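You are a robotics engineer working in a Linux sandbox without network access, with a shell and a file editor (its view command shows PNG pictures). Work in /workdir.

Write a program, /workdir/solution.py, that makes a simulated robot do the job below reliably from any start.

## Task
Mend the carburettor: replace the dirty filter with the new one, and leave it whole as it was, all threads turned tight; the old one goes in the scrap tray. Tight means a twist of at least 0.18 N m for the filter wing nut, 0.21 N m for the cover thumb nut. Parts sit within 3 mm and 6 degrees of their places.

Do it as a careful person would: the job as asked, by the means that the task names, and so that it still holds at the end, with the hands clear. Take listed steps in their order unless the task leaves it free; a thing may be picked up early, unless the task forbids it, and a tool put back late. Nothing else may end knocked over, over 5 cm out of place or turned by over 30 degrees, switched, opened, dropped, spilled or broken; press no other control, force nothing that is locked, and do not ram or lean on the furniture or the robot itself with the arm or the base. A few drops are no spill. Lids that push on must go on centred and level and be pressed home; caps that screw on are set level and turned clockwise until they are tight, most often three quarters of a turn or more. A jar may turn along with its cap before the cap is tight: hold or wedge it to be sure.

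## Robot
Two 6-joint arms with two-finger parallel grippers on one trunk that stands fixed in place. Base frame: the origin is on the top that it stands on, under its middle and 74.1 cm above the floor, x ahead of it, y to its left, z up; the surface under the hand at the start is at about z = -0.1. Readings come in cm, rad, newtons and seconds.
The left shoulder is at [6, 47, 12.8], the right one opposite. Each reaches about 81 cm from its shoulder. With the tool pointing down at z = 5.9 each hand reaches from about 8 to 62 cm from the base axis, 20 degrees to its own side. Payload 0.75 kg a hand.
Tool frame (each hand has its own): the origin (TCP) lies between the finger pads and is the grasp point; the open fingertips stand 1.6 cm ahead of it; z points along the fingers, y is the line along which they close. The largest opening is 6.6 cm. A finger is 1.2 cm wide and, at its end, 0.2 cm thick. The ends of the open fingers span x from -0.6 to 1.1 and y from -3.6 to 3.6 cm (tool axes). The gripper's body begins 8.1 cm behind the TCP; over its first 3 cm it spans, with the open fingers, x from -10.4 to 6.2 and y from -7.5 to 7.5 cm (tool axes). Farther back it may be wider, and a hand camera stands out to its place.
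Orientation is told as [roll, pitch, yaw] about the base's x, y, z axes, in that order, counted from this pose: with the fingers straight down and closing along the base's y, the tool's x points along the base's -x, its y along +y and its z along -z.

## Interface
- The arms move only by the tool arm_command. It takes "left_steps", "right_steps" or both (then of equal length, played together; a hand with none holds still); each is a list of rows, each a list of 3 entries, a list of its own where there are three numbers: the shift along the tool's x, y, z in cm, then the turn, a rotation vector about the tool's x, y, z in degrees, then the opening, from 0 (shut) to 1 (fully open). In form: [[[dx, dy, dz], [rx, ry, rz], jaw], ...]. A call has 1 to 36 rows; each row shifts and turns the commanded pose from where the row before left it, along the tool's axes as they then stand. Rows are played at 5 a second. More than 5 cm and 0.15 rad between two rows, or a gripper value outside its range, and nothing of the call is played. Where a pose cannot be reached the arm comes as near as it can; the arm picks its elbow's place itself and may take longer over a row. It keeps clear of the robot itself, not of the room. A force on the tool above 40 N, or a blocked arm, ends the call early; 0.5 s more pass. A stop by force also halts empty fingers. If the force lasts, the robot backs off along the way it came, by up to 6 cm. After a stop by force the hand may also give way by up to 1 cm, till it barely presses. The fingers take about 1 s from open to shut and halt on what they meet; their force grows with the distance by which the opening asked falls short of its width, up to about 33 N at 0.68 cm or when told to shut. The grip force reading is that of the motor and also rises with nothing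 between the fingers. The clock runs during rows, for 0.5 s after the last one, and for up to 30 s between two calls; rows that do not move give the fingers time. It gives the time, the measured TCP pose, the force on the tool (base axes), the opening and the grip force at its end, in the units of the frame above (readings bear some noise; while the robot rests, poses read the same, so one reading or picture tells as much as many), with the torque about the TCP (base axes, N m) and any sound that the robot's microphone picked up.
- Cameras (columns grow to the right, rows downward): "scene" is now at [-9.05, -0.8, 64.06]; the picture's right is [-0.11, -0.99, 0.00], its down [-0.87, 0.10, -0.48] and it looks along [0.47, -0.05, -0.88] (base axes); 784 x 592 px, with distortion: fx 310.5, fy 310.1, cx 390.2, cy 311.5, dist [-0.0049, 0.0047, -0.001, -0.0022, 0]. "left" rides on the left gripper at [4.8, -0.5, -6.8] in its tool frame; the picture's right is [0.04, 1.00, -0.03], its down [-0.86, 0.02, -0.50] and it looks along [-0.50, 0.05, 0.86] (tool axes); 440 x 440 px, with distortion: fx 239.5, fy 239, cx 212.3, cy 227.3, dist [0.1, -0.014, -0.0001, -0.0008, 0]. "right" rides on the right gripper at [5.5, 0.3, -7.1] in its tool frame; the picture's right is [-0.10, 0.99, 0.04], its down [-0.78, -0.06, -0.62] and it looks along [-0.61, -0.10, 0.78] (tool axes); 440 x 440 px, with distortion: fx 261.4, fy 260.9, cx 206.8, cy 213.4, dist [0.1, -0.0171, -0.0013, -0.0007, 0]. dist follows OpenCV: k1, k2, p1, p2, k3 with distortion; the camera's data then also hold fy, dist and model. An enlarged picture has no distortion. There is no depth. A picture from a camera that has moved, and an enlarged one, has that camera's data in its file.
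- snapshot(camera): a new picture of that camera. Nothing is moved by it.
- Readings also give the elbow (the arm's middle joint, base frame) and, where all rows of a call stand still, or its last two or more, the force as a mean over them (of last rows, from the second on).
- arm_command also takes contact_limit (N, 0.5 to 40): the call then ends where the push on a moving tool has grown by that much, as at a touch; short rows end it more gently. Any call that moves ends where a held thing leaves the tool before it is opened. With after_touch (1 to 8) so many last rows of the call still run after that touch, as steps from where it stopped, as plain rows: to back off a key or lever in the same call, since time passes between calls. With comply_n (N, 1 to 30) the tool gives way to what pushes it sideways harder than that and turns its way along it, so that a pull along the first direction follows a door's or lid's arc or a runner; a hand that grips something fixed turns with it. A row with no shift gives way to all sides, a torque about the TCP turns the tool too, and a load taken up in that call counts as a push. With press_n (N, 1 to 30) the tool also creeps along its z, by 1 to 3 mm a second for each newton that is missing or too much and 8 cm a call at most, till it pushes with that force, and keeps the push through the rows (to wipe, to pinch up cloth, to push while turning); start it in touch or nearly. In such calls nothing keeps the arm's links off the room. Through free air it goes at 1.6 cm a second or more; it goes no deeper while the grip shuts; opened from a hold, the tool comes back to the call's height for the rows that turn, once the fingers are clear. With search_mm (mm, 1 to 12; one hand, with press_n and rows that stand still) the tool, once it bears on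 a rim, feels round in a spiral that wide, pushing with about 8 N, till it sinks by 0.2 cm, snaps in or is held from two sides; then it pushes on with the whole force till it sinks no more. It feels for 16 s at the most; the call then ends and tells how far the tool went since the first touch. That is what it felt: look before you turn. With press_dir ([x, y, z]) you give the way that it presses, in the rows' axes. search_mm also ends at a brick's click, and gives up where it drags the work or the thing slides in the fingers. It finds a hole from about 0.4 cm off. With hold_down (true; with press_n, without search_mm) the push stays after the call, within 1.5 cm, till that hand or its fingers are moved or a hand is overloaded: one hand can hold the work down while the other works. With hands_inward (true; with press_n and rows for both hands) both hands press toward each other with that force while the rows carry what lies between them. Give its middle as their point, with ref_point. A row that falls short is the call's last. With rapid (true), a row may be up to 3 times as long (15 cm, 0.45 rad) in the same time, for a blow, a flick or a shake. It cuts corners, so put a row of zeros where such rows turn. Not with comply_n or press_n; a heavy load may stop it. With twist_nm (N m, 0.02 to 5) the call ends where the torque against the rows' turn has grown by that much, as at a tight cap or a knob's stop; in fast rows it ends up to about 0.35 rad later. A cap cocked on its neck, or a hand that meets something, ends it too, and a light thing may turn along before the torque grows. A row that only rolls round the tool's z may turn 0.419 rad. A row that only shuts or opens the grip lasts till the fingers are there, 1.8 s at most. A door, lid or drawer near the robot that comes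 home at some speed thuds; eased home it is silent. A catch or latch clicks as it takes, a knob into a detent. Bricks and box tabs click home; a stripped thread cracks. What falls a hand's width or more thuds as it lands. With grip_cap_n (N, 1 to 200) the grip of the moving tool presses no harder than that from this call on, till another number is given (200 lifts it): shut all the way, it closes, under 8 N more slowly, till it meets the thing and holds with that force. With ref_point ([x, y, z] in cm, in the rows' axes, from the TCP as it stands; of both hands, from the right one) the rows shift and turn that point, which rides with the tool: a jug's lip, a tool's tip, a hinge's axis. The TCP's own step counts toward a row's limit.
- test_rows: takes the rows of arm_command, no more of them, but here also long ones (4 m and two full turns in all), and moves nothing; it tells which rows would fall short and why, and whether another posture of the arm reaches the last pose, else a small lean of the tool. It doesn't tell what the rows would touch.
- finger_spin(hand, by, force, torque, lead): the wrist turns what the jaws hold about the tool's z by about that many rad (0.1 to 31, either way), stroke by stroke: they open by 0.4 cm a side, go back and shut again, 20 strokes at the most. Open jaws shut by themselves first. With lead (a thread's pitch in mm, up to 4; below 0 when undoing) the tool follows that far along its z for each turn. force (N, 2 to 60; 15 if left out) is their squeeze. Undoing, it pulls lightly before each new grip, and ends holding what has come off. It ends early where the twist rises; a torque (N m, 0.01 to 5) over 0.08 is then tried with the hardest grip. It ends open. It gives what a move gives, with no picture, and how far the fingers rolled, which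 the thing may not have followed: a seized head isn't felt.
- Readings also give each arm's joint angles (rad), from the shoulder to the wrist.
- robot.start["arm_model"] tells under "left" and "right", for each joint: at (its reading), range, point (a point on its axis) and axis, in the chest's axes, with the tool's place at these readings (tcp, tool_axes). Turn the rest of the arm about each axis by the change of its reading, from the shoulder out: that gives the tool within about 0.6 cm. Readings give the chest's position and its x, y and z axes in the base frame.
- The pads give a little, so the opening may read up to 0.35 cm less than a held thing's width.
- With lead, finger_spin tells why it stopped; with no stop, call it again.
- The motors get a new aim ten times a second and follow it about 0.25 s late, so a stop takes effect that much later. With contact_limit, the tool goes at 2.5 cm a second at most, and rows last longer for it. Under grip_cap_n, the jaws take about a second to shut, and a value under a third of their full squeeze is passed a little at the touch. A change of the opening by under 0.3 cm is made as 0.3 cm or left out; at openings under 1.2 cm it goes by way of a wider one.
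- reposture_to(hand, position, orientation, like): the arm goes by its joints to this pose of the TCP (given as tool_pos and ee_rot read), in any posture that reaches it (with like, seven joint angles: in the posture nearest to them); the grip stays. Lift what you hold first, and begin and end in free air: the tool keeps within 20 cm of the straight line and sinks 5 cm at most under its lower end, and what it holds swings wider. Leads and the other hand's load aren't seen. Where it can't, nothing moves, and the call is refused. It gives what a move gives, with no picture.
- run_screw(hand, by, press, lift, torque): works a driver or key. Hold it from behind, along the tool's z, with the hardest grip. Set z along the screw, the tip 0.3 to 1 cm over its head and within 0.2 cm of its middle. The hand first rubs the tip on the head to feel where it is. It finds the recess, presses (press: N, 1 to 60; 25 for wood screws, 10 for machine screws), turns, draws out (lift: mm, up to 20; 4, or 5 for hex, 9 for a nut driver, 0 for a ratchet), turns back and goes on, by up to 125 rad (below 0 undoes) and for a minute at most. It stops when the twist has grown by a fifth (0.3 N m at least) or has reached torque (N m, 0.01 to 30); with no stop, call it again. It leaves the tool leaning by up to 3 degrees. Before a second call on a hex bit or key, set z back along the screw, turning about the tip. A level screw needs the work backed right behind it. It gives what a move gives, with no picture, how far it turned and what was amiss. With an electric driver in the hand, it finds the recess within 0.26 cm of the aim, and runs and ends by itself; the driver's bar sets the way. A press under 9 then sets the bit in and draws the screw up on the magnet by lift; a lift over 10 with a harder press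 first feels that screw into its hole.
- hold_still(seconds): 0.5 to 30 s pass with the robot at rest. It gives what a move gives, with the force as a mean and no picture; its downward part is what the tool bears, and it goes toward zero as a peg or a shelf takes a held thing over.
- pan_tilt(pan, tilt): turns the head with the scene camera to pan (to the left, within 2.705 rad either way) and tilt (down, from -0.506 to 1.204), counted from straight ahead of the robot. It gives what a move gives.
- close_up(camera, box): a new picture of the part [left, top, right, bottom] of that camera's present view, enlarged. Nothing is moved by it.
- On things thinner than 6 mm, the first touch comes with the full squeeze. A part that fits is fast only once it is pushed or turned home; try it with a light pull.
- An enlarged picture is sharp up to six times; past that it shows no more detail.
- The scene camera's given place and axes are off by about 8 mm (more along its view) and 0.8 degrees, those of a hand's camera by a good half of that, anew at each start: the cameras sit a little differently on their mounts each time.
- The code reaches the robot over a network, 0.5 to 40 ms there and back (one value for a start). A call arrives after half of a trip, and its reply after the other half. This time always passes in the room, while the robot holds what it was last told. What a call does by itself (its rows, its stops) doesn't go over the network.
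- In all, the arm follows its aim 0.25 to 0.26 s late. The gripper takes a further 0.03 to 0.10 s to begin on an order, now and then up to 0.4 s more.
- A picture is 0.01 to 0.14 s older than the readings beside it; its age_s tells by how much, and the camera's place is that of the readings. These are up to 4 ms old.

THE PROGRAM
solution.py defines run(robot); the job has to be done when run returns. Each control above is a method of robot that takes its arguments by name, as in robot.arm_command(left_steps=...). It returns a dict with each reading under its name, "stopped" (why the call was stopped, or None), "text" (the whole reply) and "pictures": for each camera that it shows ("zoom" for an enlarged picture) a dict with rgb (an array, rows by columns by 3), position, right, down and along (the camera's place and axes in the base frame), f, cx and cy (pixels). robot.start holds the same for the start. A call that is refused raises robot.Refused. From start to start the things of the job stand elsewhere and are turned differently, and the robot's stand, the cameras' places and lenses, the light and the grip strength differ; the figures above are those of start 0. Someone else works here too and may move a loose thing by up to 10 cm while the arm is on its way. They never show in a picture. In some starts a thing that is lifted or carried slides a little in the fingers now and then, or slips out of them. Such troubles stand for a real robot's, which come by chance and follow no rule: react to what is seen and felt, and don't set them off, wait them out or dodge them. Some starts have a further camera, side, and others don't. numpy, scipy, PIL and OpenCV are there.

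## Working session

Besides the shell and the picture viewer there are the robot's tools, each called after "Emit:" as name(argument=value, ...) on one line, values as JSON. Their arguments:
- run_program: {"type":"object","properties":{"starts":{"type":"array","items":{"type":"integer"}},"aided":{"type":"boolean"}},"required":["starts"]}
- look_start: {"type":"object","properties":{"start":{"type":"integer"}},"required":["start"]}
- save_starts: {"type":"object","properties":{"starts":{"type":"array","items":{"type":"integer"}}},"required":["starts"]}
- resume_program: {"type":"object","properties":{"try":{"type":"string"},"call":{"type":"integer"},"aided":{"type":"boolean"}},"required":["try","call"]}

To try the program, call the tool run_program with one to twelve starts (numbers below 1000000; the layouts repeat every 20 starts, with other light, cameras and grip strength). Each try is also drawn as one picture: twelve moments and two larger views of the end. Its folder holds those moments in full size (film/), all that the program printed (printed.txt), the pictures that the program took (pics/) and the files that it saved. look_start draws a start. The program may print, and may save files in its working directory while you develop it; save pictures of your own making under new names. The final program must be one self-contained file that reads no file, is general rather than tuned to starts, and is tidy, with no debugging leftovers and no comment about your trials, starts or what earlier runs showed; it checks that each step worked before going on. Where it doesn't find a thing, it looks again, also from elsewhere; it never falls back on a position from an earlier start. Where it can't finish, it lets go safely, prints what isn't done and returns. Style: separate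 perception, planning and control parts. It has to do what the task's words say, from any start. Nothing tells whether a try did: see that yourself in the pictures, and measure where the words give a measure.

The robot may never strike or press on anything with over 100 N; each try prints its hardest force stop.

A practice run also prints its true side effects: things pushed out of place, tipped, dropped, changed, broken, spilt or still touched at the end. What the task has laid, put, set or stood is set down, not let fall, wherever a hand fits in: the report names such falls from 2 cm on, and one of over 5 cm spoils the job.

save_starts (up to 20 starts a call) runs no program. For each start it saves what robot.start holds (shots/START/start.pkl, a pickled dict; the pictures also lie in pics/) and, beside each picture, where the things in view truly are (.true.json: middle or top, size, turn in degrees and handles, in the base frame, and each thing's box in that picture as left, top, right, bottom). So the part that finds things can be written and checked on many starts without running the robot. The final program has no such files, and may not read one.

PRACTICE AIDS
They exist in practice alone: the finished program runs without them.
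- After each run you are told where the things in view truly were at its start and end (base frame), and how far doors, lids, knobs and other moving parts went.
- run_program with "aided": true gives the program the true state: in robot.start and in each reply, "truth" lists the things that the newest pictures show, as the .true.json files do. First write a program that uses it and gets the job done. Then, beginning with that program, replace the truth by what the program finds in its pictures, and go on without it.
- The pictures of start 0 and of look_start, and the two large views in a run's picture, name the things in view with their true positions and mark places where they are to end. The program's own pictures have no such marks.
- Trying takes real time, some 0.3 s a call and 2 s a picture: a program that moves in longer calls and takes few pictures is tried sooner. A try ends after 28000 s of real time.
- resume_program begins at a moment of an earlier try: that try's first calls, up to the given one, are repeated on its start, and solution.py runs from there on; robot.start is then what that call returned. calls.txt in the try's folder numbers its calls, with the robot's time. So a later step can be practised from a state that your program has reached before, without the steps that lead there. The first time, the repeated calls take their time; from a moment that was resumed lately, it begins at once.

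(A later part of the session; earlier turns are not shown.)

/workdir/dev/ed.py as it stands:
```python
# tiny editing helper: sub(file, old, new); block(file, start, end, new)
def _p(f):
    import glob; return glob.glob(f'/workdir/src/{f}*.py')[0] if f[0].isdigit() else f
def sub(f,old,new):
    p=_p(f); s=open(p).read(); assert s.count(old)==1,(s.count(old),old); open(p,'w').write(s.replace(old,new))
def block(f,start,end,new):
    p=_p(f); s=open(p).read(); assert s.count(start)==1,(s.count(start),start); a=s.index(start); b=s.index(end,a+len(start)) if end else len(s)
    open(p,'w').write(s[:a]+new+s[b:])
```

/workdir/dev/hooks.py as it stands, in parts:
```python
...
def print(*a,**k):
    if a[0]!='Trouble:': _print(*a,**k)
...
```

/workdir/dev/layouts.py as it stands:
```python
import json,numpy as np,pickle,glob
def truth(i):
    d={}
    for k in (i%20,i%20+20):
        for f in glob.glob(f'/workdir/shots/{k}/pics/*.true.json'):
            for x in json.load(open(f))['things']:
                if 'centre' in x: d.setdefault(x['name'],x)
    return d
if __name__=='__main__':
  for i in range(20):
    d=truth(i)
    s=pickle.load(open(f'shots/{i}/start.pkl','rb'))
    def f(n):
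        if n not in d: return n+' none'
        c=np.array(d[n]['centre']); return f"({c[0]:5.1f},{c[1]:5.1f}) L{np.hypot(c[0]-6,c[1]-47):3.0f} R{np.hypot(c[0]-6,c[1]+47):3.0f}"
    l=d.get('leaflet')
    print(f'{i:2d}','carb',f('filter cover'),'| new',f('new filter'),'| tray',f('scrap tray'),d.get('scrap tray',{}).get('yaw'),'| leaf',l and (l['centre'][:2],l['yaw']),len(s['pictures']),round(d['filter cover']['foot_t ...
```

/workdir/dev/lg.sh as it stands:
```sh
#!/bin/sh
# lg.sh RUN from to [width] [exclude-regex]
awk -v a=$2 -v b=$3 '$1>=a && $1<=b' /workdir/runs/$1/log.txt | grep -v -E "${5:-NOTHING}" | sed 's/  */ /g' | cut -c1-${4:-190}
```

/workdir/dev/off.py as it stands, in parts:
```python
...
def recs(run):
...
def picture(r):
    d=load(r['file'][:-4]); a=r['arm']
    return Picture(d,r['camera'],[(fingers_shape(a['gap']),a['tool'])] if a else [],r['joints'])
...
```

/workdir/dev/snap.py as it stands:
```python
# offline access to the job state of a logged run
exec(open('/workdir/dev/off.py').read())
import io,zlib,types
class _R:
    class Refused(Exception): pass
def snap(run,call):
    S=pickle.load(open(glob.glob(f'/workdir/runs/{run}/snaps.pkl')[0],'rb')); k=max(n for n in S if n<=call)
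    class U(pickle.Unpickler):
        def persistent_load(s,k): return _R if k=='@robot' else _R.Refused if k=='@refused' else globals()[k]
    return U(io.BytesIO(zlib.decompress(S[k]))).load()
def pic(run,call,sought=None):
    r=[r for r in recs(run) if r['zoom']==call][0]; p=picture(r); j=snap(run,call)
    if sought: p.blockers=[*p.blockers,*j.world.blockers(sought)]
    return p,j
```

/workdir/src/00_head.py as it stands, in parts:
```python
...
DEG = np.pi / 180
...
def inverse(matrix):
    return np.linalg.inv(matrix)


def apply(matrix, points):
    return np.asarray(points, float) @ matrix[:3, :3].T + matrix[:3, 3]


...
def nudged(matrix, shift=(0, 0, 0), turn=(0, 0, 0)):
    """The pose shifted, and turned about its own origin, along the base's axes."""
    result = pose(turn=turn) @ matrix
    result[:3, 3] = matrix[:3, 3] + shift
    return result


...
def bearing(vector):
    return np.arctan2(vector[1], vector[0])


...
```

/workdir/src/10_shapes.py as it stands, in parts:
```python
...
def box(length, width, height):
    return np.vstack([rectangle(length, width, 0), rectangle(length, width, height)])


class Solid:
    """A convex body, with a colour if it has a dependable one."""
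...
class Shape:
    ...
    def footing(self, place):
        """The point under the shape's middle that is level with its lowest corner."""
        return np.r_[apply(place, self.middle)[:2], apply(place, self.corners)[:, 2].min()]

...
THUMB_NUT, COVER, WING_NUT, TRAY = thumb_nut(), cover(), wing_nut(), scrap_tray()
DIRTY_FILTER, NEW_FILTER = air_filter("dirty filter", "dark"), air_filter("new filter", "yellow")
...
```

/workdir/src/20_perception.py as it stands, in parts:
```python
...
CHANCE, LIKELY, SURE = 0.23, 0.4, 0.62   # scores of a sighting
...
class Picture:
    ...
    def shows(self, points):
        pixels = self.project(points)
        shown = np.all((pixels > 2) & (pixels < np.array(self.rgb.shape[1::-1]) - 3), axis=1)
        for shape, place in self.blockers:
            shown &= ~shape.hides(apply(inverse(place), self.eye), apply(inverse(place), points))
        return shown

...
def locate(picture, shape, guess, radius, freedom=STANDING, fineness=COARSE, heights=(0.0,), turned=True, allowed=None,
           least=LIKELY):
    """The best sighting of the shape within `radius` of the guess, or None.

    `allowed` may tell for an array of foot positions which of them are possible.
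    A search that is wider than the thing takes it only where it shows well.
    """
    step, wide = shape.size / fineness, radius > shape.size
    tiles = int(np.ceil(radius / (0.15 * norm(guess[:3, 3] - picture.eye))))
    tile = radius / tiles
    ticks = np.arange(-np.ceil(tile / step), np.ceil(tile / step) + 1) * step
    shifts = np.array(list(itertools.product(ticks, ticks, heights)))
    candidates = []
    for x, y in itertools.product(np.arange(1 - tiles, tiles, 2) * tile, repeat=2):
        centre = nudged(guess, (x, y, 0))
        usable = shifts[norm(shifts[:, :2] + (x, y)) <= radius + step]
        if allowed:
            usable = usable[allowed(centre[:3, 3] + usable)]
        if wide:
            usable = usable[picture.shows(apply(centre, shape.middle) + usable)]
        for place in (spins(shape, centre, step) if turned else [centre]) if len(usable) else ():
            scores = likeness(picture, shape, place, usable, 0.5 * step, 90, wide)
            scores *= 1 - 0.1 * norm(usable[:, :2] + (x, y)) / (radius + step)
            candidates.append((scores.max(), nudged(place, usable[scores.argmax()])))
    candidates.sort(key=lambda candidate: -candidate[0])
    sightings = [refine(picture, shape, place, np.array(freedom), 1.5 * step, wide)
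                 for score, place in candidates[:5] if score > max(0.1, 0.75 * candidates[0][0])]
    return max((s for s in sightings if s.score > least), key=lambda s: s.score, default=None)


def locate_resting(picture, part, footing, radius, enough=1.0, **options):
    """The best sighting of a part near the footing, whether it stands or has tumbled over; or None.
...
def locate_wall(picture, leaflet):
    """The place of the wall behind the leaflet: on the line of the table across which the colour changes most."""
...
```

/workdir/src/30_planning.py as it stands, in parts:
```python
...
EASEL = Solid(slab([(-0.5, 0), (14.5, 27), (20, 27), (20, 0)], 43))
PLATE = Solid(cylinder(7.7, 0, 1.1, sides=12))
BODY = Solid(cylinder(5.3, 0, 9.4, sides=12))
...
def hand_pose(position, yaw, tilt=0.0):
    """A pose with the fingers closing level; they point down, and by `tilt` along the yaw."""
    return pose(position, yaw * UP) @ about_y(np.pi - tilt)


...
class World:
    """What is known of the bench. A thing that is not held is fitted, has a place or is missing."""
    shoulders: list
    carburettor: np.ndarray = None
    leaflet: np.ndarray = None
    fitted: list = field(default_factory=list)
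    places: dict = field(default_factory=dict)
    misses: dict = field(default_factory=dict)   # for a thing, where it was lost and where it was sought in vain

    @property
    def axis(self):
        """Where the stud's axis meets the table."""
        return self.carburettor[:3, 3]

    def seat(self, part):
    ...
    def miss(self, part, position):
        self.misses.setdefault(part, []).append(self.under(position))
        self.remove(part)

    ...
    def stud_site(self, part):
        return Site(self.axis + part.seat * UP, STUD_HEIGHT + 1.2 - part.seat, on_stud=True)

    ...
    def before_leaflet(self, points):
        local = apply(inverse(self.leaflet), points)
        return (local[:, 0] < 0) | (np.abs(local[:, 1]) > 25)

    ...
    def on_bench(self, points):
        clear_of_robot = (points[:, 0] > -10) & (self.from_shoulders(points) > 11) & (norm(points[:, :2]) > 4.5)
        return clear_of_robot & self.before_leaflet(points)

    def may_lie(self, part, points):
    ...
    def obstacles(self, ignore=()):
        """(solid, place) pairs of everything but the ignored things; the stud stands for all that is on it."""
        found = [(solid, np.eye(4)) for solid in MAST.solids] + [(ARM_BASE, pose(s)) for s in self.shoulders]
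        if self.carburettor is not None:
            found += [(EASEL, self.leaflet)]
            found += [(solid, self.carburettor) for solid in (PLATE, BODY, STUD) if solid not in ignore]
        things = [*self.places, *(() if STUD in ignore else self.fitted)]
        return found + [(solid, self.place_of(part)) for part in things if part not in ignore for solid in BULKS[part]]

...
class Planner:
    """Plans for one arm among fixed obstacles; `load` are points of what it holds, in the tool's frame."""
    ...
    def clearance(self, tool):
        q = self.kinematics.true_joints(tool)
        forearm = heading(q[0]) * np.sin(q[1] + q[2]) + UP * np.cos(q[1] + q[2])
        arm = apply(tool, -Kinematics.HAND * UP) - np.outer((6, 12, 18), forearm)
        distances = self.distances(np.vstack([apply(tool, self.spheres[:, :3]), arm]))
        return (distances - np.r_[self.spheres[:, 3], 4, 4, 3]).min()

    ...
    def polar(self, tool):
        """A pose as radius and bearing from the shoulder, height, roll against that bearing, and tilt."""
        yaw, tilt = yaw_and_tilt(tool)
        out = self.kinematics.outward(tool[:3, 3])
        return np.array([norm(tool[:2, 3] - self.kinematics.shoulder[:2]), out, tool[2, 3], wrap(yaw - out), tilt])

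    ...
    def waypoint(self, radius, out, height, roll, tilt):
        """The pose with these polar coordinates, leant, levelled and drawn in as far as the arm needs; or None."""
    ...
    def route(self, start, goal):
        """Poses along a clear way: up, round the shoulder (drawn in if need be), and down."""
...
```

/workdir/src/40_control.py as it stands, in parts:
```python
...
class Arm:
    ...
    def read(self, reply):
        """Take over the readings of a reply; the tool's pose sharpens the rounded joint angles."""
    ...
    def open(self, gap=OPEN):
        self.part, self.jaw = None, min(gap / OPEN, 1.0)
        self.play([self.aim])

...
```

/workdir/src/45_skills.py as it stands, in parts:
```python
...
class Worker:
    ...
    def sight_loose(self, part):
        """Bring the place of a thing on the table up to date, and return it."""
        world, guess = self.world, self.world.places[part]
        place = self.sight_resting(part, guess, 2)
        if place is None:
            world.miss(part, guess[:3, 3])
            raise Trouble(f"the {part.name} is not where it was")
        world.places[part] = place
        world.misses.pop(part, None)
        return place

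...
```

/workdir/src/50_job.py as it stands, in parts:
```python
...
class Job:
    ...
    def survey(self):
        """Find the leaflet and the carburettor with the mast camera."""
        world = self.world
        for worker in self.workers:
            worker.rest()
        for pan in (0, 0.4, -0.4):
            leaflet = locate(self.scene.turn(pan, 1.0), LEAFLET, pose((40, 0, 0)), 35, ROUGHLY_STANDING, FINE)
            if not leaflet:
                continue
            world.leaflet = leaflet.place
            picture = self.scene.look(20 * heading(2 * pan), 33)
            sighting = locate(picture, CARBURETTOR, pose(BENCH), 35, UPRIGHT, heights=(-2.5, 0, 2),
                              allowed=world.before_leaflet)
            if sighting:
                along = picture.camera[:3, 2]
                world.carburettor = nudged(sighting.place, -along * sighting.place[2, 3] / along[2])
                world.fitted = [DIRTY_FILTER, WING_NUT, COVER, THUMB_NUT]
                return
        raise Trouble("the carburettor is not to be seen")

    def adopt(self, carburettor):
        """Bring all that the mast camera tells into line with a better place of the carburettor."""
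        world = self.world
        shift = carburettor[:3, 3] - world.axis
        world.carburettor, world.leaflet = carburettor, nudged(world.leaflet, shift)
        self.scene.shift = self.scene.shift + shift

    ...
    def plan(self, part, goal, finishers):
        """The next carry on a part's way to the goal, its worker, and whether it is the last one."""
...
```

View /tmp/m.png

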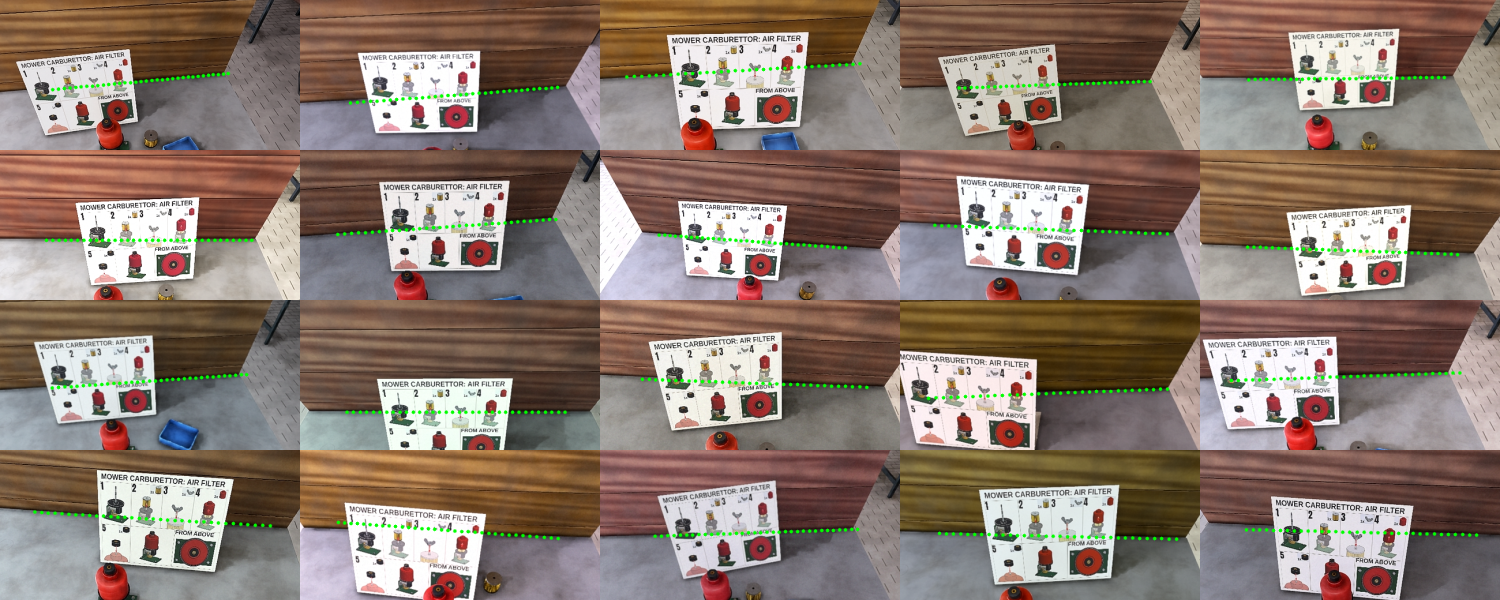

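```bash
cd /workdir && cat > /tmp/e.py <<'E'
exec(open('dev/ed.py').read())
sub('30','''PLATE = Solid(''','''WALL = Solid(box(20, 200, 100) + (7.5, 0, -1))
PLATE = Solid(''')
sub('30','''    leaflet: np.ndarray = None
''','''    leaflet: np.ndarray = None
    wall: np.ndarray = None
''')
sub('30','''found += [(EASEL, self.leaflet)]''','''found += [(EASEL, self.leaflet), (WALL, self.wall)]''')
sub('30','''        return clear_of_robot & self.before_leaflet(points)
''','''        return clear_of_robot & self.before_leaflet(points) & (apply(inverse(self.wall), points)[:, 0] < 2)
''')
sub('50','''            world.leaflet = leaflet.place
''','''            world.leaflet, world.wall = leaflet.place, locate_wall(leaflet.picture, leaflet.place)
''')
sub('50','''"""Find the leaflet and the carburettor with the mast camera."""''','''"""Find the leaflet, the wall and the carburettor with the mast camera."""''')
sub('50','''        world.carburettor, world.leaflet = carburettor, nudged(world.leaflet, shift)
''','''        world.carburettor = carburettor
        world.leaflet, world.wall = nudged(world.leaflet, shift), nudged(world.wall, shift)
''')
E
python /tmp/e.py; for r in 401 402 403 404 405 406 407 408 409 410 411 412; do echo "== $r: $(tail -n 3 runs/055_start$r/printed.txt | cut -c1-520 | tr '\n' ' ')"; done; cat dev/t_dist.py; cat dev/t_new.py; cat dev/t_plan.py
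```

```text
== 401: Not done: take off the cover; take off the wing nut; scrap the dirty filter; fit the new filter; fit the wing nut; fit the cover; fit the thumb nut; check on the dirty filter peak 22 cpu 506 ['117:thumb nut slipped', '133:cover slipped', '206:cover is not to be seen', '286:cover is not to be seen', '366:cover is not to be seen', '446:cover is not to be seen', '526:cover is not to be seen'] 
== 402: Not done: fit the wing nut; fit the cover; fit the thumb nut; check on the dirty filter peak 20 cpu 146 ['319:wing nut slipped', '357:wing nut slipped', '368:wing nut is out of reach', '373:wing nut is out of reach', '378:wing nut is out of reach', '383:wing nut is out of reach'] 
== 403: Not done: fit the cover; fit the thumb nut; check on the dirty filter peak 23 cpu 559 ['318:dirty filter slipped', '322:left arm falls short', '586:cover slipped', '669:cover is not to be seen', '755:cover is not to be seen', '841:cover is not to be seen', '924:cover is not to be seen', '1010:cover is not to be seen'] 
== 404: Done. peak 24 cpu 55 ['364:new filter slipped', '607:cover slipped', '637:cover did not go down to its seat', '652:cover slipped', '749:fingers missed thumb nut'] 
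== 405: Not done: scrap the dirty filter; fit the new filter; fit the wing nut; fit the cover; fit the thumb nut; check on the dirty filter peak 21 cpu 1058 ['261:wing nut slipped', '368:dirty filter slipped', '453:dirty filter is not to be seen', '523:dirty filter is not to be seen', '599:dirty filter is not to be seen', '669:dirty filter is not to be seen', '739:dirty filter is not to be seen'] 
== 406: Done. peak 23 cpu 88 ['147:thumb nut slipped', '352:dirty filter slipped', '372:new filter is not where it was'] 
== 407: Done. peak 25 cpu 135 ['154:cover slipped', '294:wing nut slipped', '429:wing nut slipped'] 
== 408: Not done: fit the wing nut; fit the cover; fit the thumb nut; check on the dirty filter peak 38 cpu 126 ['346:dirty filter slipped', '418:new filter slipped', '495:wing nut slipped', '551:wing nut slipped', '574:fingers missed wing nut', '640:fingers missed wing nut', '643:no clear way for arm', '646:no clear way for arm'] 
== 409: Not done: take off the wing nut; scrap the dirty filter; fit the new filter; fit the wing nut; fit the cover; fit the thumb nut; check on the dirty filter peak 22 cpu 4829 ['172:cover slipped', '190:wing nut is not to be seen on stud', '429:wing nut is not to be seen', '672:wing nut is not to be seen', '755:stopped in row 29 (right hand): force on tool ', '824:stopped in row 28 (right hand): force on tool ', '1072:wing nut is not to be seen'] 
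== 410: Done. peak 22 cpu 68 ['350:dirty filter slipped'] 
== 411: Not done: fit the cover; fit the thumb nut; check on the dirty filter peak 23 cpu 62 ['123:thumb nut slipped', '596:cover slipped', '619:cover is out of reach', '627:cover is out of reach', '631:cover is out of reach', '635:cover is out of reach', '639:cover is out of reach'] 
== 412: Done. peak 25 cpu 83 ['132:thumb nut slipped', '427:fingers missed wing nut'] 
__name__='x'; exec(open('/workdir/dev/t_plan.py').read())
import collections
rng=np.random.default_rng(int(sys.argv[2])); mode=sys.argv[1]; C=collections.Counter(); t0=time.time()
while time.time()-t0<float(sys.argv[3]):
    i=rng.integers(20); j=make(i); w=j.world; S=j.steps()[4:]
    k=rng.integers(3 if mode=='move' else 4,8); part=[TRAY,NEW_FILTER,WING_NUT,COVER,THUMB_NUT][k-3]
    for n,s in S[:k]: s()
    f0=w.places[part][:3,3]; ri=0
    for _ in range(100):
        f=f0+rng.uniform(4,10)*heading(rng.uniform(0,7))
        if mode=='drop': f=f0+(w.axis-f0)*rng.random()+rng.uniform(0,8)*heading(rng.uniform(0,7))
        if j.fitter.reach.planner(part,PLATE).distances(f[None]+.5*UP)[0]>part.shape.size/2+1: break
    if mode=='drop': ri=rng.integers(len(part.rests(f)))
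    w.places[part]=pose(f,rng.uniform(0,7)*UP*(part is not TRAY))@pose(-f)@(part.rests(f)[ri] if mode=='drop' else nudged(w.places[part],f-f0))
    j.engage(None); LOG.clear(); t=time.process_time()
    try:
        for n,s in S[k:]: s()
        C[part.name,int(ri),'ok']+=1
    except Trouble as e:
        C[part.name,int(ri),'FAIL']+=1
        print(i,part.name,ri,f[:2],'axis',round(norm(f-w.axis),1),'easel',round(apply(inverse(w.leaflet),f)[0],1),*LOG[:6],e,f'{time.process_time()-t:.0f}s',flush=True)
print(sorted(C.items()))
__name__='x'; exec(open('/workdir/dev/t_plan.py').read())
import collections,signal
def alarm(*a): raise Trouble('TIMEOUT')
signal.signal(signal.SIGALRM,alarm); CASES=[]
rng=np.random.default_rng(int(sys.argv[1])); C=collections.Counter(); t0=time.time()
B=[make(i).world for i in range(20)]
if sys.argv[1]=='-1':
    print('easel x of carb',np.sort([apply(inverse(w.leaflet),w.axis)[0] for w in B]).round(0))
    print('easel x of filt',np.sort([apply(inverse(w.leaflet),w.places[NEW_FILTER][:3,3])[0] for w in B]).round(0))
    print('filt-carb',np.sort([norm(w.axis-w.places[NEW_FILTER][:3,3]) for w in B]).round(0))
while time.time()-t0<float(sys.argv[2]):
    j=make(0); w=j.world; z=rng.uniform(-1,0); a,b,c,d=(B[i] for i in rng.integers(20,size=4)); J=lambda s:np.r_[rng.normal(0,s,2),0]
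    axis=np.r_[(a.axis+J(1.5))[:2],z]
    leaf=nudged(b.leaflet,axis-b.axis+J(2),rng.normal(0,4*DEG)*UP)
    filt=axis+(c.places[NEW_FILTER][:3,3]-c.axis)*(1,1,0)+J(3); tray=pose(np.r_[(d.places[TRAY][:3,3]+J(3))[:2],z],rng.uniform(0,7)*UP)
    if rng.random()<.15:
        M=np.diag([1.,-1,1,1]); axis=axis*(1,-1,1); filt=filt*(1,-1,1); leaf=M@leaf@M; tray=M@tray@M
    w.carburettor=pose(axis); w.leaflet=leaf; w.places={TRAY:tray,NEW_FILTER:pose(filt)}
    j.workers.sort(key=lambda k:norm(k.arm.kinematics.shoulder-w.axis)); P=j.fitter.reach.planner
    if norm(axis)<12 or P(NEW_FILTER).distances(filt[None]+.5*UP)[0]<3 or P(TRAY).distances(tray[None,:3,3]+.5*UP)[0]<8 or norm(filt-tray[:3,3])<11: continue
    LOG.clear(); t=time.process_time()
    try:
        n='views'; V=[len(k.reach.planner().viewpoints(k.arm.mount,axis+17*UP,k.VIEWS,np.arange(-15,46,15)*DEG,12)) for k in j.workers]
        k=j.workers[1]; more=k.reach.planner().viewpoints(k.arm.mount,axis+17*UP,k.VIEWS,[60*DEG],6); C['views',min(V[1]+len(more),11)]+=1; signal.alarm(40)
        if V[1]<7:
            for v in more: j.engage(k).travel(v)
        for n,s in j.steps()[4:]: s()
        j.withdraw(); C['ok']+=1
    except Trouble as e:
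        C['FAIL']+=1; CASES.append((axis,leaf,tray,filt)); pickle.dump(CASES,open(f'/tmp/cases{sys.argv[1]}.pkl','wb'))
        print('carb',axis[:2],'easel',apply(inverse(leaf),axis)[:2],'filt',filt[:2],apply(inverse(leaf),filt)[0].round(1),'tray',tray[:2,3],*LOG[-3:],n,e,f'{time.process_time()-t:.0f}s',flush=True)
    signal.alarm(0)
print(dict(C))
# kinematic dry run of the whole job on all layouts, with optional disturbances
exec(open('/workdir/dev/off.py').read())
from layouts import truth
Ws=pickle.load(open('/workdir/dev/worlds.pkl','rb'))
class FakeRobot:
    class Refused(Exception): pass
    start=pickle.load(open('/workdir/shots/0/start.pkl','rb'))
LOG=[]
def play(self,aims,*a,**k):
    for q in aims:
        d=inverse(self.kinematics.nominal_pose(self.aim))@self.kinematics.nominal_pose(q)
        if (norm(d[:3,3])>4.5 or norm(turn_of(d))>.14) and np.abs(q-self.aim)[:5].max()>0: raise Trouble(f'LONG ROW {q-self.aim}')
        self.aim=q; self.joints=q.copy()
    return False
Arm.play=play; Arm.sag=staticmethod(lambda q:np.zeros(6)); Arm.SLIDING_LEAD=np.zeros(6); Arm.anchor=lambda s:None; Arm.settle=lambda *a,**k:None
def lower(self,goal,*a):
    self.glide(goal); e=inverse(goal)@self.tool
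    if norm(e[:3,3])>.05 or norm(turn_of(e))>.01: LOG.append(f'[lean {norm(turn_of(e))/DEG:.0f} off {norm(e[:3,3]):.1f}]')
    return True
Arm.lower=lower
def op(self,gap=OPEN): self.part=None; self.gap=gap
Arm.open=op
def clasp(self,pick,place,aloft=0):
    a=self.arm; a.glide(pick.tool(place)); a.gap=pick.grip.width; a.part,a.hold=pick.part,inverse(a.tool)@place
    LOG.append(f"{a.name[0]}:{pick.part.name[:3]}{'' if pick.grip.firm else 'E' if pick.grip.endwise else 'W' if pick.grip.aside else '*'}{pick.tilt/DEG:.0f}")
Worker.clasp=clasp; Worker.check_hold=lambda s:None
Worker.sight_loose=lambda s,p:s.world.places[p]; Worker.sight_fitted=lambda s,p:s.world.seat(p)
def unscrew(s,p):
    for a in s.strokes(p,-1): s.arm.roll(a); LOG.append(f'({a/DEG:.0f})'); return s.lift()
Worker.unscrew=unscrew; Arm.tug=lambda s:False; Worker.tighten=lambda s,p:0; _p=print; print=lambda *a,**k:None if str(a[0]).startswith("The ") else _p(*a,**k); Job.review=lambda s,p:None
def make(i):
    j=Job(FakeRobot); w=j.world; T=truth(i); z=T['filter cover']['centre'][2]-13.4
    for k in j.workers: k.rest()
    w.carburettor=pose((*T['filter cover']['centre'][:2],z)); w.leaflet=Ws[i]['leaflet']; w.fitted=[DIRTY_FILTER,WING_NUT,COVER,THUMB_NUT]
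    w.places[TRAY]=nudged(Ws[i]['tray'],z*UP); w.places[NEW_FILTER]=pose((*T['new filter']['centre'][:2],z))
    j.workers.sort(key=lambda k:norm(k.arm.kinematics.shoulder-w.axis)); return j
if __name__=='__main__':
  for i in range(20):
    j=make(i); LOG.clear(); t=time.process_time()
    try:
        for n,s in j.steps()[4:]: s()
        j.withdraw()
    except Trouble as e: LOG.append(f'FAIL {n}: {e}')
    print(i,*LOG,f'{time.process_time()-t:.0f}s',flush=True)
```

```bash
cd /workdir && cat > /tmp/v.py <<'E'
exec(open('/workdir/dev/snap.py').read())
for r,c,part in ((401,141,COVER),(402,367,WING_NUT),(403,594,COVER),(405,372,DIRTY_FILTER),(408,640,WING_NUT),(411,619,COVER)):
    j=snap(f'055_start{r}',c); w=j.world
    print(r,'axis',w.axis,'leaf',w.leaflet[:3,3],round(bearing(w.leaflet[:,0])/DEG),{p.name:(m[:3,3],m[:3,2]) for p,m in w.places.items() if p in(part,TRAY)},[v for v in w.misses.values()])
E
python /tmp/v.py; for r in 401 403; do grep -o "<T filte[^>]*>\|<T cover[^>]*>" runs/055_start$r/log.txt | tail -n 2; done;  for r in 402 408; do grep -o "<T wing[^>]*>" runs/055_start$r/log.txt | tail -n 2; done; ls runs/055_start401; sh dev/lg.sh 055_start411 596 622 170 none
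```

```text
401 axis [26.92 11.66 -0.61] leaf [39.02 22.43 -1.25] 10 {'scrap tray': (array([ 24.82, -16.39,  -0.72]), array([ 0.03, -0.01,  1.  ]))} [[array([24.71, 15.69, -0.61])], [array([24.2 , 30.1 , -0.61])]]
402 axis [18.46  7.1  -0.31] leaf [38.95 12.28  0.7 ] 2 {'scrap tray': (array([ 21.27, -15.36,  -0.23]), array([0.01, 0.01, 1.  ]))} [[array([-2.02, 29.17, -0.31])]]
403 axis [30.36 13.89 -0.84] leaf [43.04  1.28 -0.19] 2 {'scrap tray': (array([ 32.94, -12.11,  -0.83]), array([ 0.01, -0.01,  1.  ]))} [[array([ 32.71, -11.65,  -0.84])], [array([30.03, 36.2 , -0.84])]]
405 axis [27.6   9.06 -0.14] leaf [48.79 -0.78  0.3 ] 3 {'scrap tray': (array([ 19.45, -22.18,  -0.11]), array([ 0.01, -0.01,  1.  ]))} [[array([29.52, 22.77, -0.14])], [array([26.49,  3.3 , -0.14])]]
408 axis [28.79 -1.01 -0.44] leaf [45.36  6.92 -0.63] -3 {'scrap tray': (array([ 17.87, -31.01,  -0.52]), array([ 0.  , -0.02,  1.  ])), 'wing nut': (array([ 36.53, -23.58,   0.19]), array([-0.53, -0.85,  0.01]))} []
411 axis [30.03 12.38 -0.22] leaf [48.24 17.82  0.01] 7 {'scrap tray': (array([ 38.35, -11.89,  -0.27]), array([-0.  , -0.02,  1.  ]))} [[array([18.07, 26.95, -0.22])], [array([30.25, 13.92, -0.22])]]
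<T cover [27.9, 12.6, 24.1] y-83 t0>
<T cover [35.3, 23.3, 4.3] y-175 t139>
<T cover [30.5, 35.3, 7.0] y-56 t0>
<T cover [40.4, 52.2, 4.1] y-14 t139>
<T wing [-2.0, 29.0, 3.3] y-180 t0>
<T wing [1.6, 35.5, 0.3] y-172 t0>
<T wing [37.0, -23.9, 0.5] y-33 t90>
<T wing [37.2, -24.0, 0.5] y-32 t90>
calls.txt
film
film.png
log.txt
pics
plays.pkl
printed.txt
recs.pkl
snaps.pkl
solution.py
 596 927 SOUND heard: thud, thud
 596 927 !! travel Dropped the cover slipped from the fingers <T cover [35.6, 18.7, 4.1] y85 t90>
 596 927 back_off
 599 931 look_over
 601 937 locate[0.3s] #601 TRAY 0.91 d [0.02 -0.07 -0.03] [38.37 -11.96 -0.3] yaw 63 lean [-0.15 -1.18]
 602 937 locate[0.6s] #602 THUMB_NUT 0.76 d [0. -0. 0.] [16.44 27.53 -0.21] yaw 12 lean [0.2 0.31]
 603 937 locate[0.1s] #603 DIRTY_FILTER 0.82 d [-1.03 -0.97 0.02] [37.41 -13.09 0.07] yaw -2 lean [0.13 -0.02]
 603 937 put_on cover
 611 956 locate[7.7s] #611 COVER 0.49 d [28.77 -3.41 0.04] [54.41 10.51 4.12] yaw 88 lean [0.08 -89.47] v
 611 956 confirm cover [54.41 10.51 4.12] yaw 88 lean [0.08 -89.47] v
 619 997 locate[3.2s] #619 COVER 0.65 d [15.14 5.17 -0.1] [40.78 19.09 3.98] yaw 172 lean [-86.24 3.68]
 619 997 fetch cover Site[30.03 12.38 8.58] y0 (left)
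 619 997 !! fetch Trouble the cover is out of reach
 619 997 back_off
 622 1004 look_over
```

```bash
cd /workdir && cat > /tmp/e.py <<'E'
exec(open('dev/ed.py').read())
sub('20','''`allowed` may tell for an array of foot positions which of them are possible.''','''`allowed` may tell for an array of positions at which of them its middle can be.''')
sub('20','''        if allowed:
            usable = usable[allowed(centre[:3, 3] + usable)]
        if wide:
            usable = usable[picture.shows(apply(centre, shape.middle) + usable)]
''','''        for possible in filter(None, (allowed, wide and picture.shows)):
            usable = usable[possible(apply(centre, shape.middle) + usable)]
''')
sub('45','''world.miss(part, guess[:3, 3])''','''world.miss(part, part.shape.footing(guess))''')
E
python /tmp/e.py; cat >> dev/snap.py <<'E'
def _wall(run):
    r=[r for r in recs(run) if r['shape']=='LEAFLET'][0]; return locate_wall(picture(r),r['place'])
_snap=snap
def snap(run,call):
    j=_snap(run,call)
    if j.world.wall is None: j.world.wall=_wall(run)
    return j
E
cat > /tmp/v.py <<'E'
exec(open('/workdir/dev/snap.py').read())
for r,c,part in ((402,372,WING_NUT),(411,626,COVER)):
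    j=snap(f'055_start{r}',c); w=j.world; print(w.places[part][:3,3],w.places[part][:3,2],bearing(w.places[part][:,0])/DEG)
    try: c,k,l=j.plan(part,w.stud_site(part),[j.fitter]); print(c.pick.grip,c.pick.yaw/DEG,c.pick.tilt/DEG,k.arm.name,l)
    except Trouble as e: print(e)
for r in (401,403):
    R=[x for x in recs(f'055_start{r}') if x['shape']=='COVER' and x['zoom']>(133 if r==401 else 586)]
    z=R[0]['zoom']; p,j=pic(f'055_start{r}',z,COVER); w=j.world
    s=locate_resting(p,COVER,w.misses[COVER][0],42,SURE,allowed=partial(w.may_lie,COVER)); print(r,z,s and (s.score,apply(s.place,COVER.shape.middle),np.arccos(s.place[2,2])/DEG))
E
python /tmp/v.py; sh dev/lg.sh 055_start408 551 645 190 'none$|look_over|TRAY|COVER|THUMB|DIRTY'
```

```text
 551 934 STOP stopped in row 4 (right hand): the held thing left the tool; the commanded pose is now the measured one
 551 934 !! take Dropped the wing nut slipped from the fingers <T wing [32.5, -32.5, 0.4] y-146 t127>
 551 934 back_off
 555 939 . anchor (1) | r [4.05 -29.25 6.65] y-91 t 44.1 F [0.4 -0.1 -4.] M 0.00 gap 6.60
 560 946 put_on wing nut
 561 946 locate[4.4s] #561 WING_NUT 0.79 d [-0.23 -1.31 0.01] [31.86 -33.22 0.69] yaw -142 lean [-28.93 39.16] v
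 561 946 fetch wing nut Site[28.79 -1.01 14.16] y0 (right)
 561 946 take Pick(wing nut w3.65 y-53 t30)
 563 971 locate[0.9s] #563 WING_NUT 0.70 d [0.62 -0.54 -0.09] [31.38 -33.23 0.59] yaw -142 lean [-29.8 38.91] v
 573 983 FORCE right [-16.2, -3.8, 26.7]
 573 983 . settle (8) | r [1.86 -31.59 1.14] y-51 t 30.1 F [-16.2 -3.8 26.7] M -0.29 gap 6.61
 574 988 FORCE right [-20.9, -5.3, 31.3]
 574 988 . shut (1) | r [1.68 -31.7 1.11] y-51 t 30.0 F [-20.9 -5.3 31.3] M -0.23 gap 6.19
 574 988 !! clasp Trouble the fingers missed the wing nut
 574 988 back_off
 583 999 locate[3.3s] #583 WING_NUT 0.84 d [0.29 -0.26 -0.] [31.67 -33.5 0.59] yaw -139 lean [-31.35 37.49] v
 583 999 put_on wing nut
 583 999 fetch wing nut Site[28.79 -1.01 14.16] y0 (right)
 583 999 take Pick(wing nut w3.65 y-52 t30)
 585 1012 locate[1.0s] #585 WING_NUT 0.69 d [0.87 -0.75 -0.12] [31.14 -33.44 0.55] yaw -140 lean [-31.25 37.91] v
 603 1029 . settle (16) | r [1.66 -31.58 1.17] y-50 t 29.9 F [-3.7 4.5 9.6] M -0.20 gap 6.60
 604 1032 . shut (1) | r [1.66 -31.93 1.14] y-50 t 29.8 F [-4.8 -3.1 7.] M 0.00 gap 3.71 <T wing [31.7, -33.1, 0.4] y-138 t127>
 605 1035 set_down Site[36. -24. -0.44] tip 90 y57 <T wing [31.8, -33.2, 3.3] y-139 t126>
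 607 1042 locate[0.0s] #607 WING_NUT 0.49 d [0.27 0.04 0.08] [36.74 -23.15 3.5] yaw -31 lean [-31.06 -58.93] v HOLD [-0.82 -0.01 1.34] yaw -91 lean [83.23 -1.47] <T wing [37.3, -23.8, 3.6] y
 616 1048 . lower (9) True | r [7.19 -22.89 1.37] y56 t -6.6 F [-1.2 -1.3 8.9] M 0.01 gap 3.71 foot [7.63 -22.26 0.83] <T wing [37.0, -23.9, 0.5] y-33 t90>
 619 1052 take Pick(wing nut w3.65 y57 t45) <T wing [37.2, -24.0, 0.5] y-32 t90>
 621 1057 locate[0.9s] #621 WING_NUT 0.63 d [1.42 0.41 -0.17] [36.53 -23.58 0.19] yaw -32 lean [-32.11 -57.88]
 621 1057 locate[1.0s] #621 WING_NUT 0.46 d [0.98 -0.29 -0.15] [36.09 -24.28 0.21] yaw 148 lean [31.69 58.31] v
 639 1075 . settle (16) | r [4.74 -23.93 2.21] y42 t 55.6 F [8. 3.6 3.5] M 0.12 gap 6.60
 640 1079 . shut (1) | r [3.97 -24.35 1.47] y41 t 53.9 F [0.5 1.2 3.] M -0.13 gap 0.00
 640 1079 !! clasp Trouble the fingers missed the wing nut
 640 1079 back_off
 643 1083 !! travel Trouble no clear way for the arm
 643 1083 back_offTraceback (most recent call last):
  File "/tmp/v.py", line 3, in <module>
    j=snap(f'055_start{r}',c); w=j.world; print(w.places[part][:3,3],w.places[part][:3,2],bearing(w.places[part][:,0])/DEG)
                                                ~~~~~~~~^^^^^^
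KeyError: Part(name='wing nut', shape=<__main__.Shape object at 0x7f7820e4a850>, tumbles=((1.5707963267948966, 1.239183768915974), (1.5707963267948966, 1.9024088846738192), (2.199114857512855, 1.5707963267948966)), grips=(Grip(height=0.5, width=1.42, force=200, slants=(0, 0.6981317007977318), yaw=-0.39269908169872414, aside=0.0, endwise=False, firm=True), Grip(height=0.5, width=1.42, force=200, slants=(0, 0.6981317007977318), yaw=0.39269908169872414, aside=0.0, endwise=False, firm=True), Grip(height=1.15, width=3.65, force=15, slants=(0, 3.141592653589793), yaw=1.5707963267948966, aside=0.0, endwise=False, firm=False), Grip(height=0.45, width=0.8, force=200, slants=(0.8726646259971648, 2.2689280275926285), yaw=None, aside=0.0, endwise=True, firm=False)), seat=14.600000000000001, hole=0.0, pitch=0.125)
```

```bash
cd /workdir && cat > /tmp/v.py <<'E'
exec(open('/workdir/dev/snap.py').read())
j=snap('055_start408',643); k=j.workers[1] if j.workers[1].arm.name=='right' else j.workers[0]; a=k.arm
P=Planner(a.kinematics,j.world.obstacles(),a.gap); f=P.polar(a.tool); print(a.joints,f,P.clearance(a.tool))
for r in (0,1.8,4,7,10):
    t=P.waypoint(*(f+(0,0,r,0,0))); print(r,t is not None and (P.polar(t),P.clearance(t)))
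try: print(len(P.route(a.tool,hand_pose(a.kinematics.shoulder+k.REST,0))))
except Trouble as e: print(e)
for r,c,part in ((402,383,WING_NUT),(411,639,COVER)):
    j=snap(f'055_start{r}',c); w=j.world
    w.places[part]=[x for x in recs(f'055_start{r}') if x['S'] is part.shape and x['score']][-1]['place']
    print(w.places[part][:3,3],w.places[part][:3,2],bearing(w.places[part][:,0])/DEG)
    try: c,k,l=j.plan(part,w.stud_site(part),[j.fitter]); print(c.pick.grip,c.pick.yaw/DEG,c.pick.tilt/DEG,k.arm.name,l)
    except Trouble as e: print(e)
for r in (401,403):
    R=[x for x in recs(f'055_start{r}') if x['shape']=='COVER' and x['zoom']>(133 if r==401 else 586)]
    z=R[0]['zoom']; p,j=pic(f'055_start{r}',z,COVER); w=j.world
    s=locate_resting(p,COVER,w.misses[COVER][0],42,SURE,allowed=partial(w.may_lie,COVER)); print(r,z,s and (s.score,apply(s.place,COVER.shape.middle),np.arccos(s.place[2,2])/DEG))
E
python /tmp/v.py
```

```text
[ 0.38  0.06  2.57  2.12  0.58 -2.23] [31.36  0.7   5.78  0.08  0.96] 1.4847426347736743
0 (array([31.36,  0.7 ,  5.78,  0.08,  0.48]), np.float64(2.2979408408350164))
1.8 (array([31.36,  0.7 ,  7.58,  0.08,  0.57]), np.float64(3.2366819067242387))
4 (array([31.36,  0.7 ,  9.78,  0.08,  0.57]), np.float64(5.329954645297821))
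7 (array([31.36,  0.7 , 12.78,  0.08,  0.77]), np.float64(5.0131774174191595))
10 (array([31.36,  0.7 , 15.78,  0.08,  0.86]), np.float64(6.039522622936278))
27
[ 1.27 36.59 -0.26] [-0.01 -0.    1.  ] 7.0659336445087515
the wing nut is out of reach
[40.55 17.95  3.98] [-1.    0.09  0.01] 170.08108729690127
the cover is out of reach
401 142 (np.float64(0.902674865237634), array([34.09, 22.02,  4.03]), np.float64(138.66680647891405))
403 595 (np.float64(0.899579720934221), array([39.19, 51.24,  3.83]), np.float64(139.4819013814413))
```

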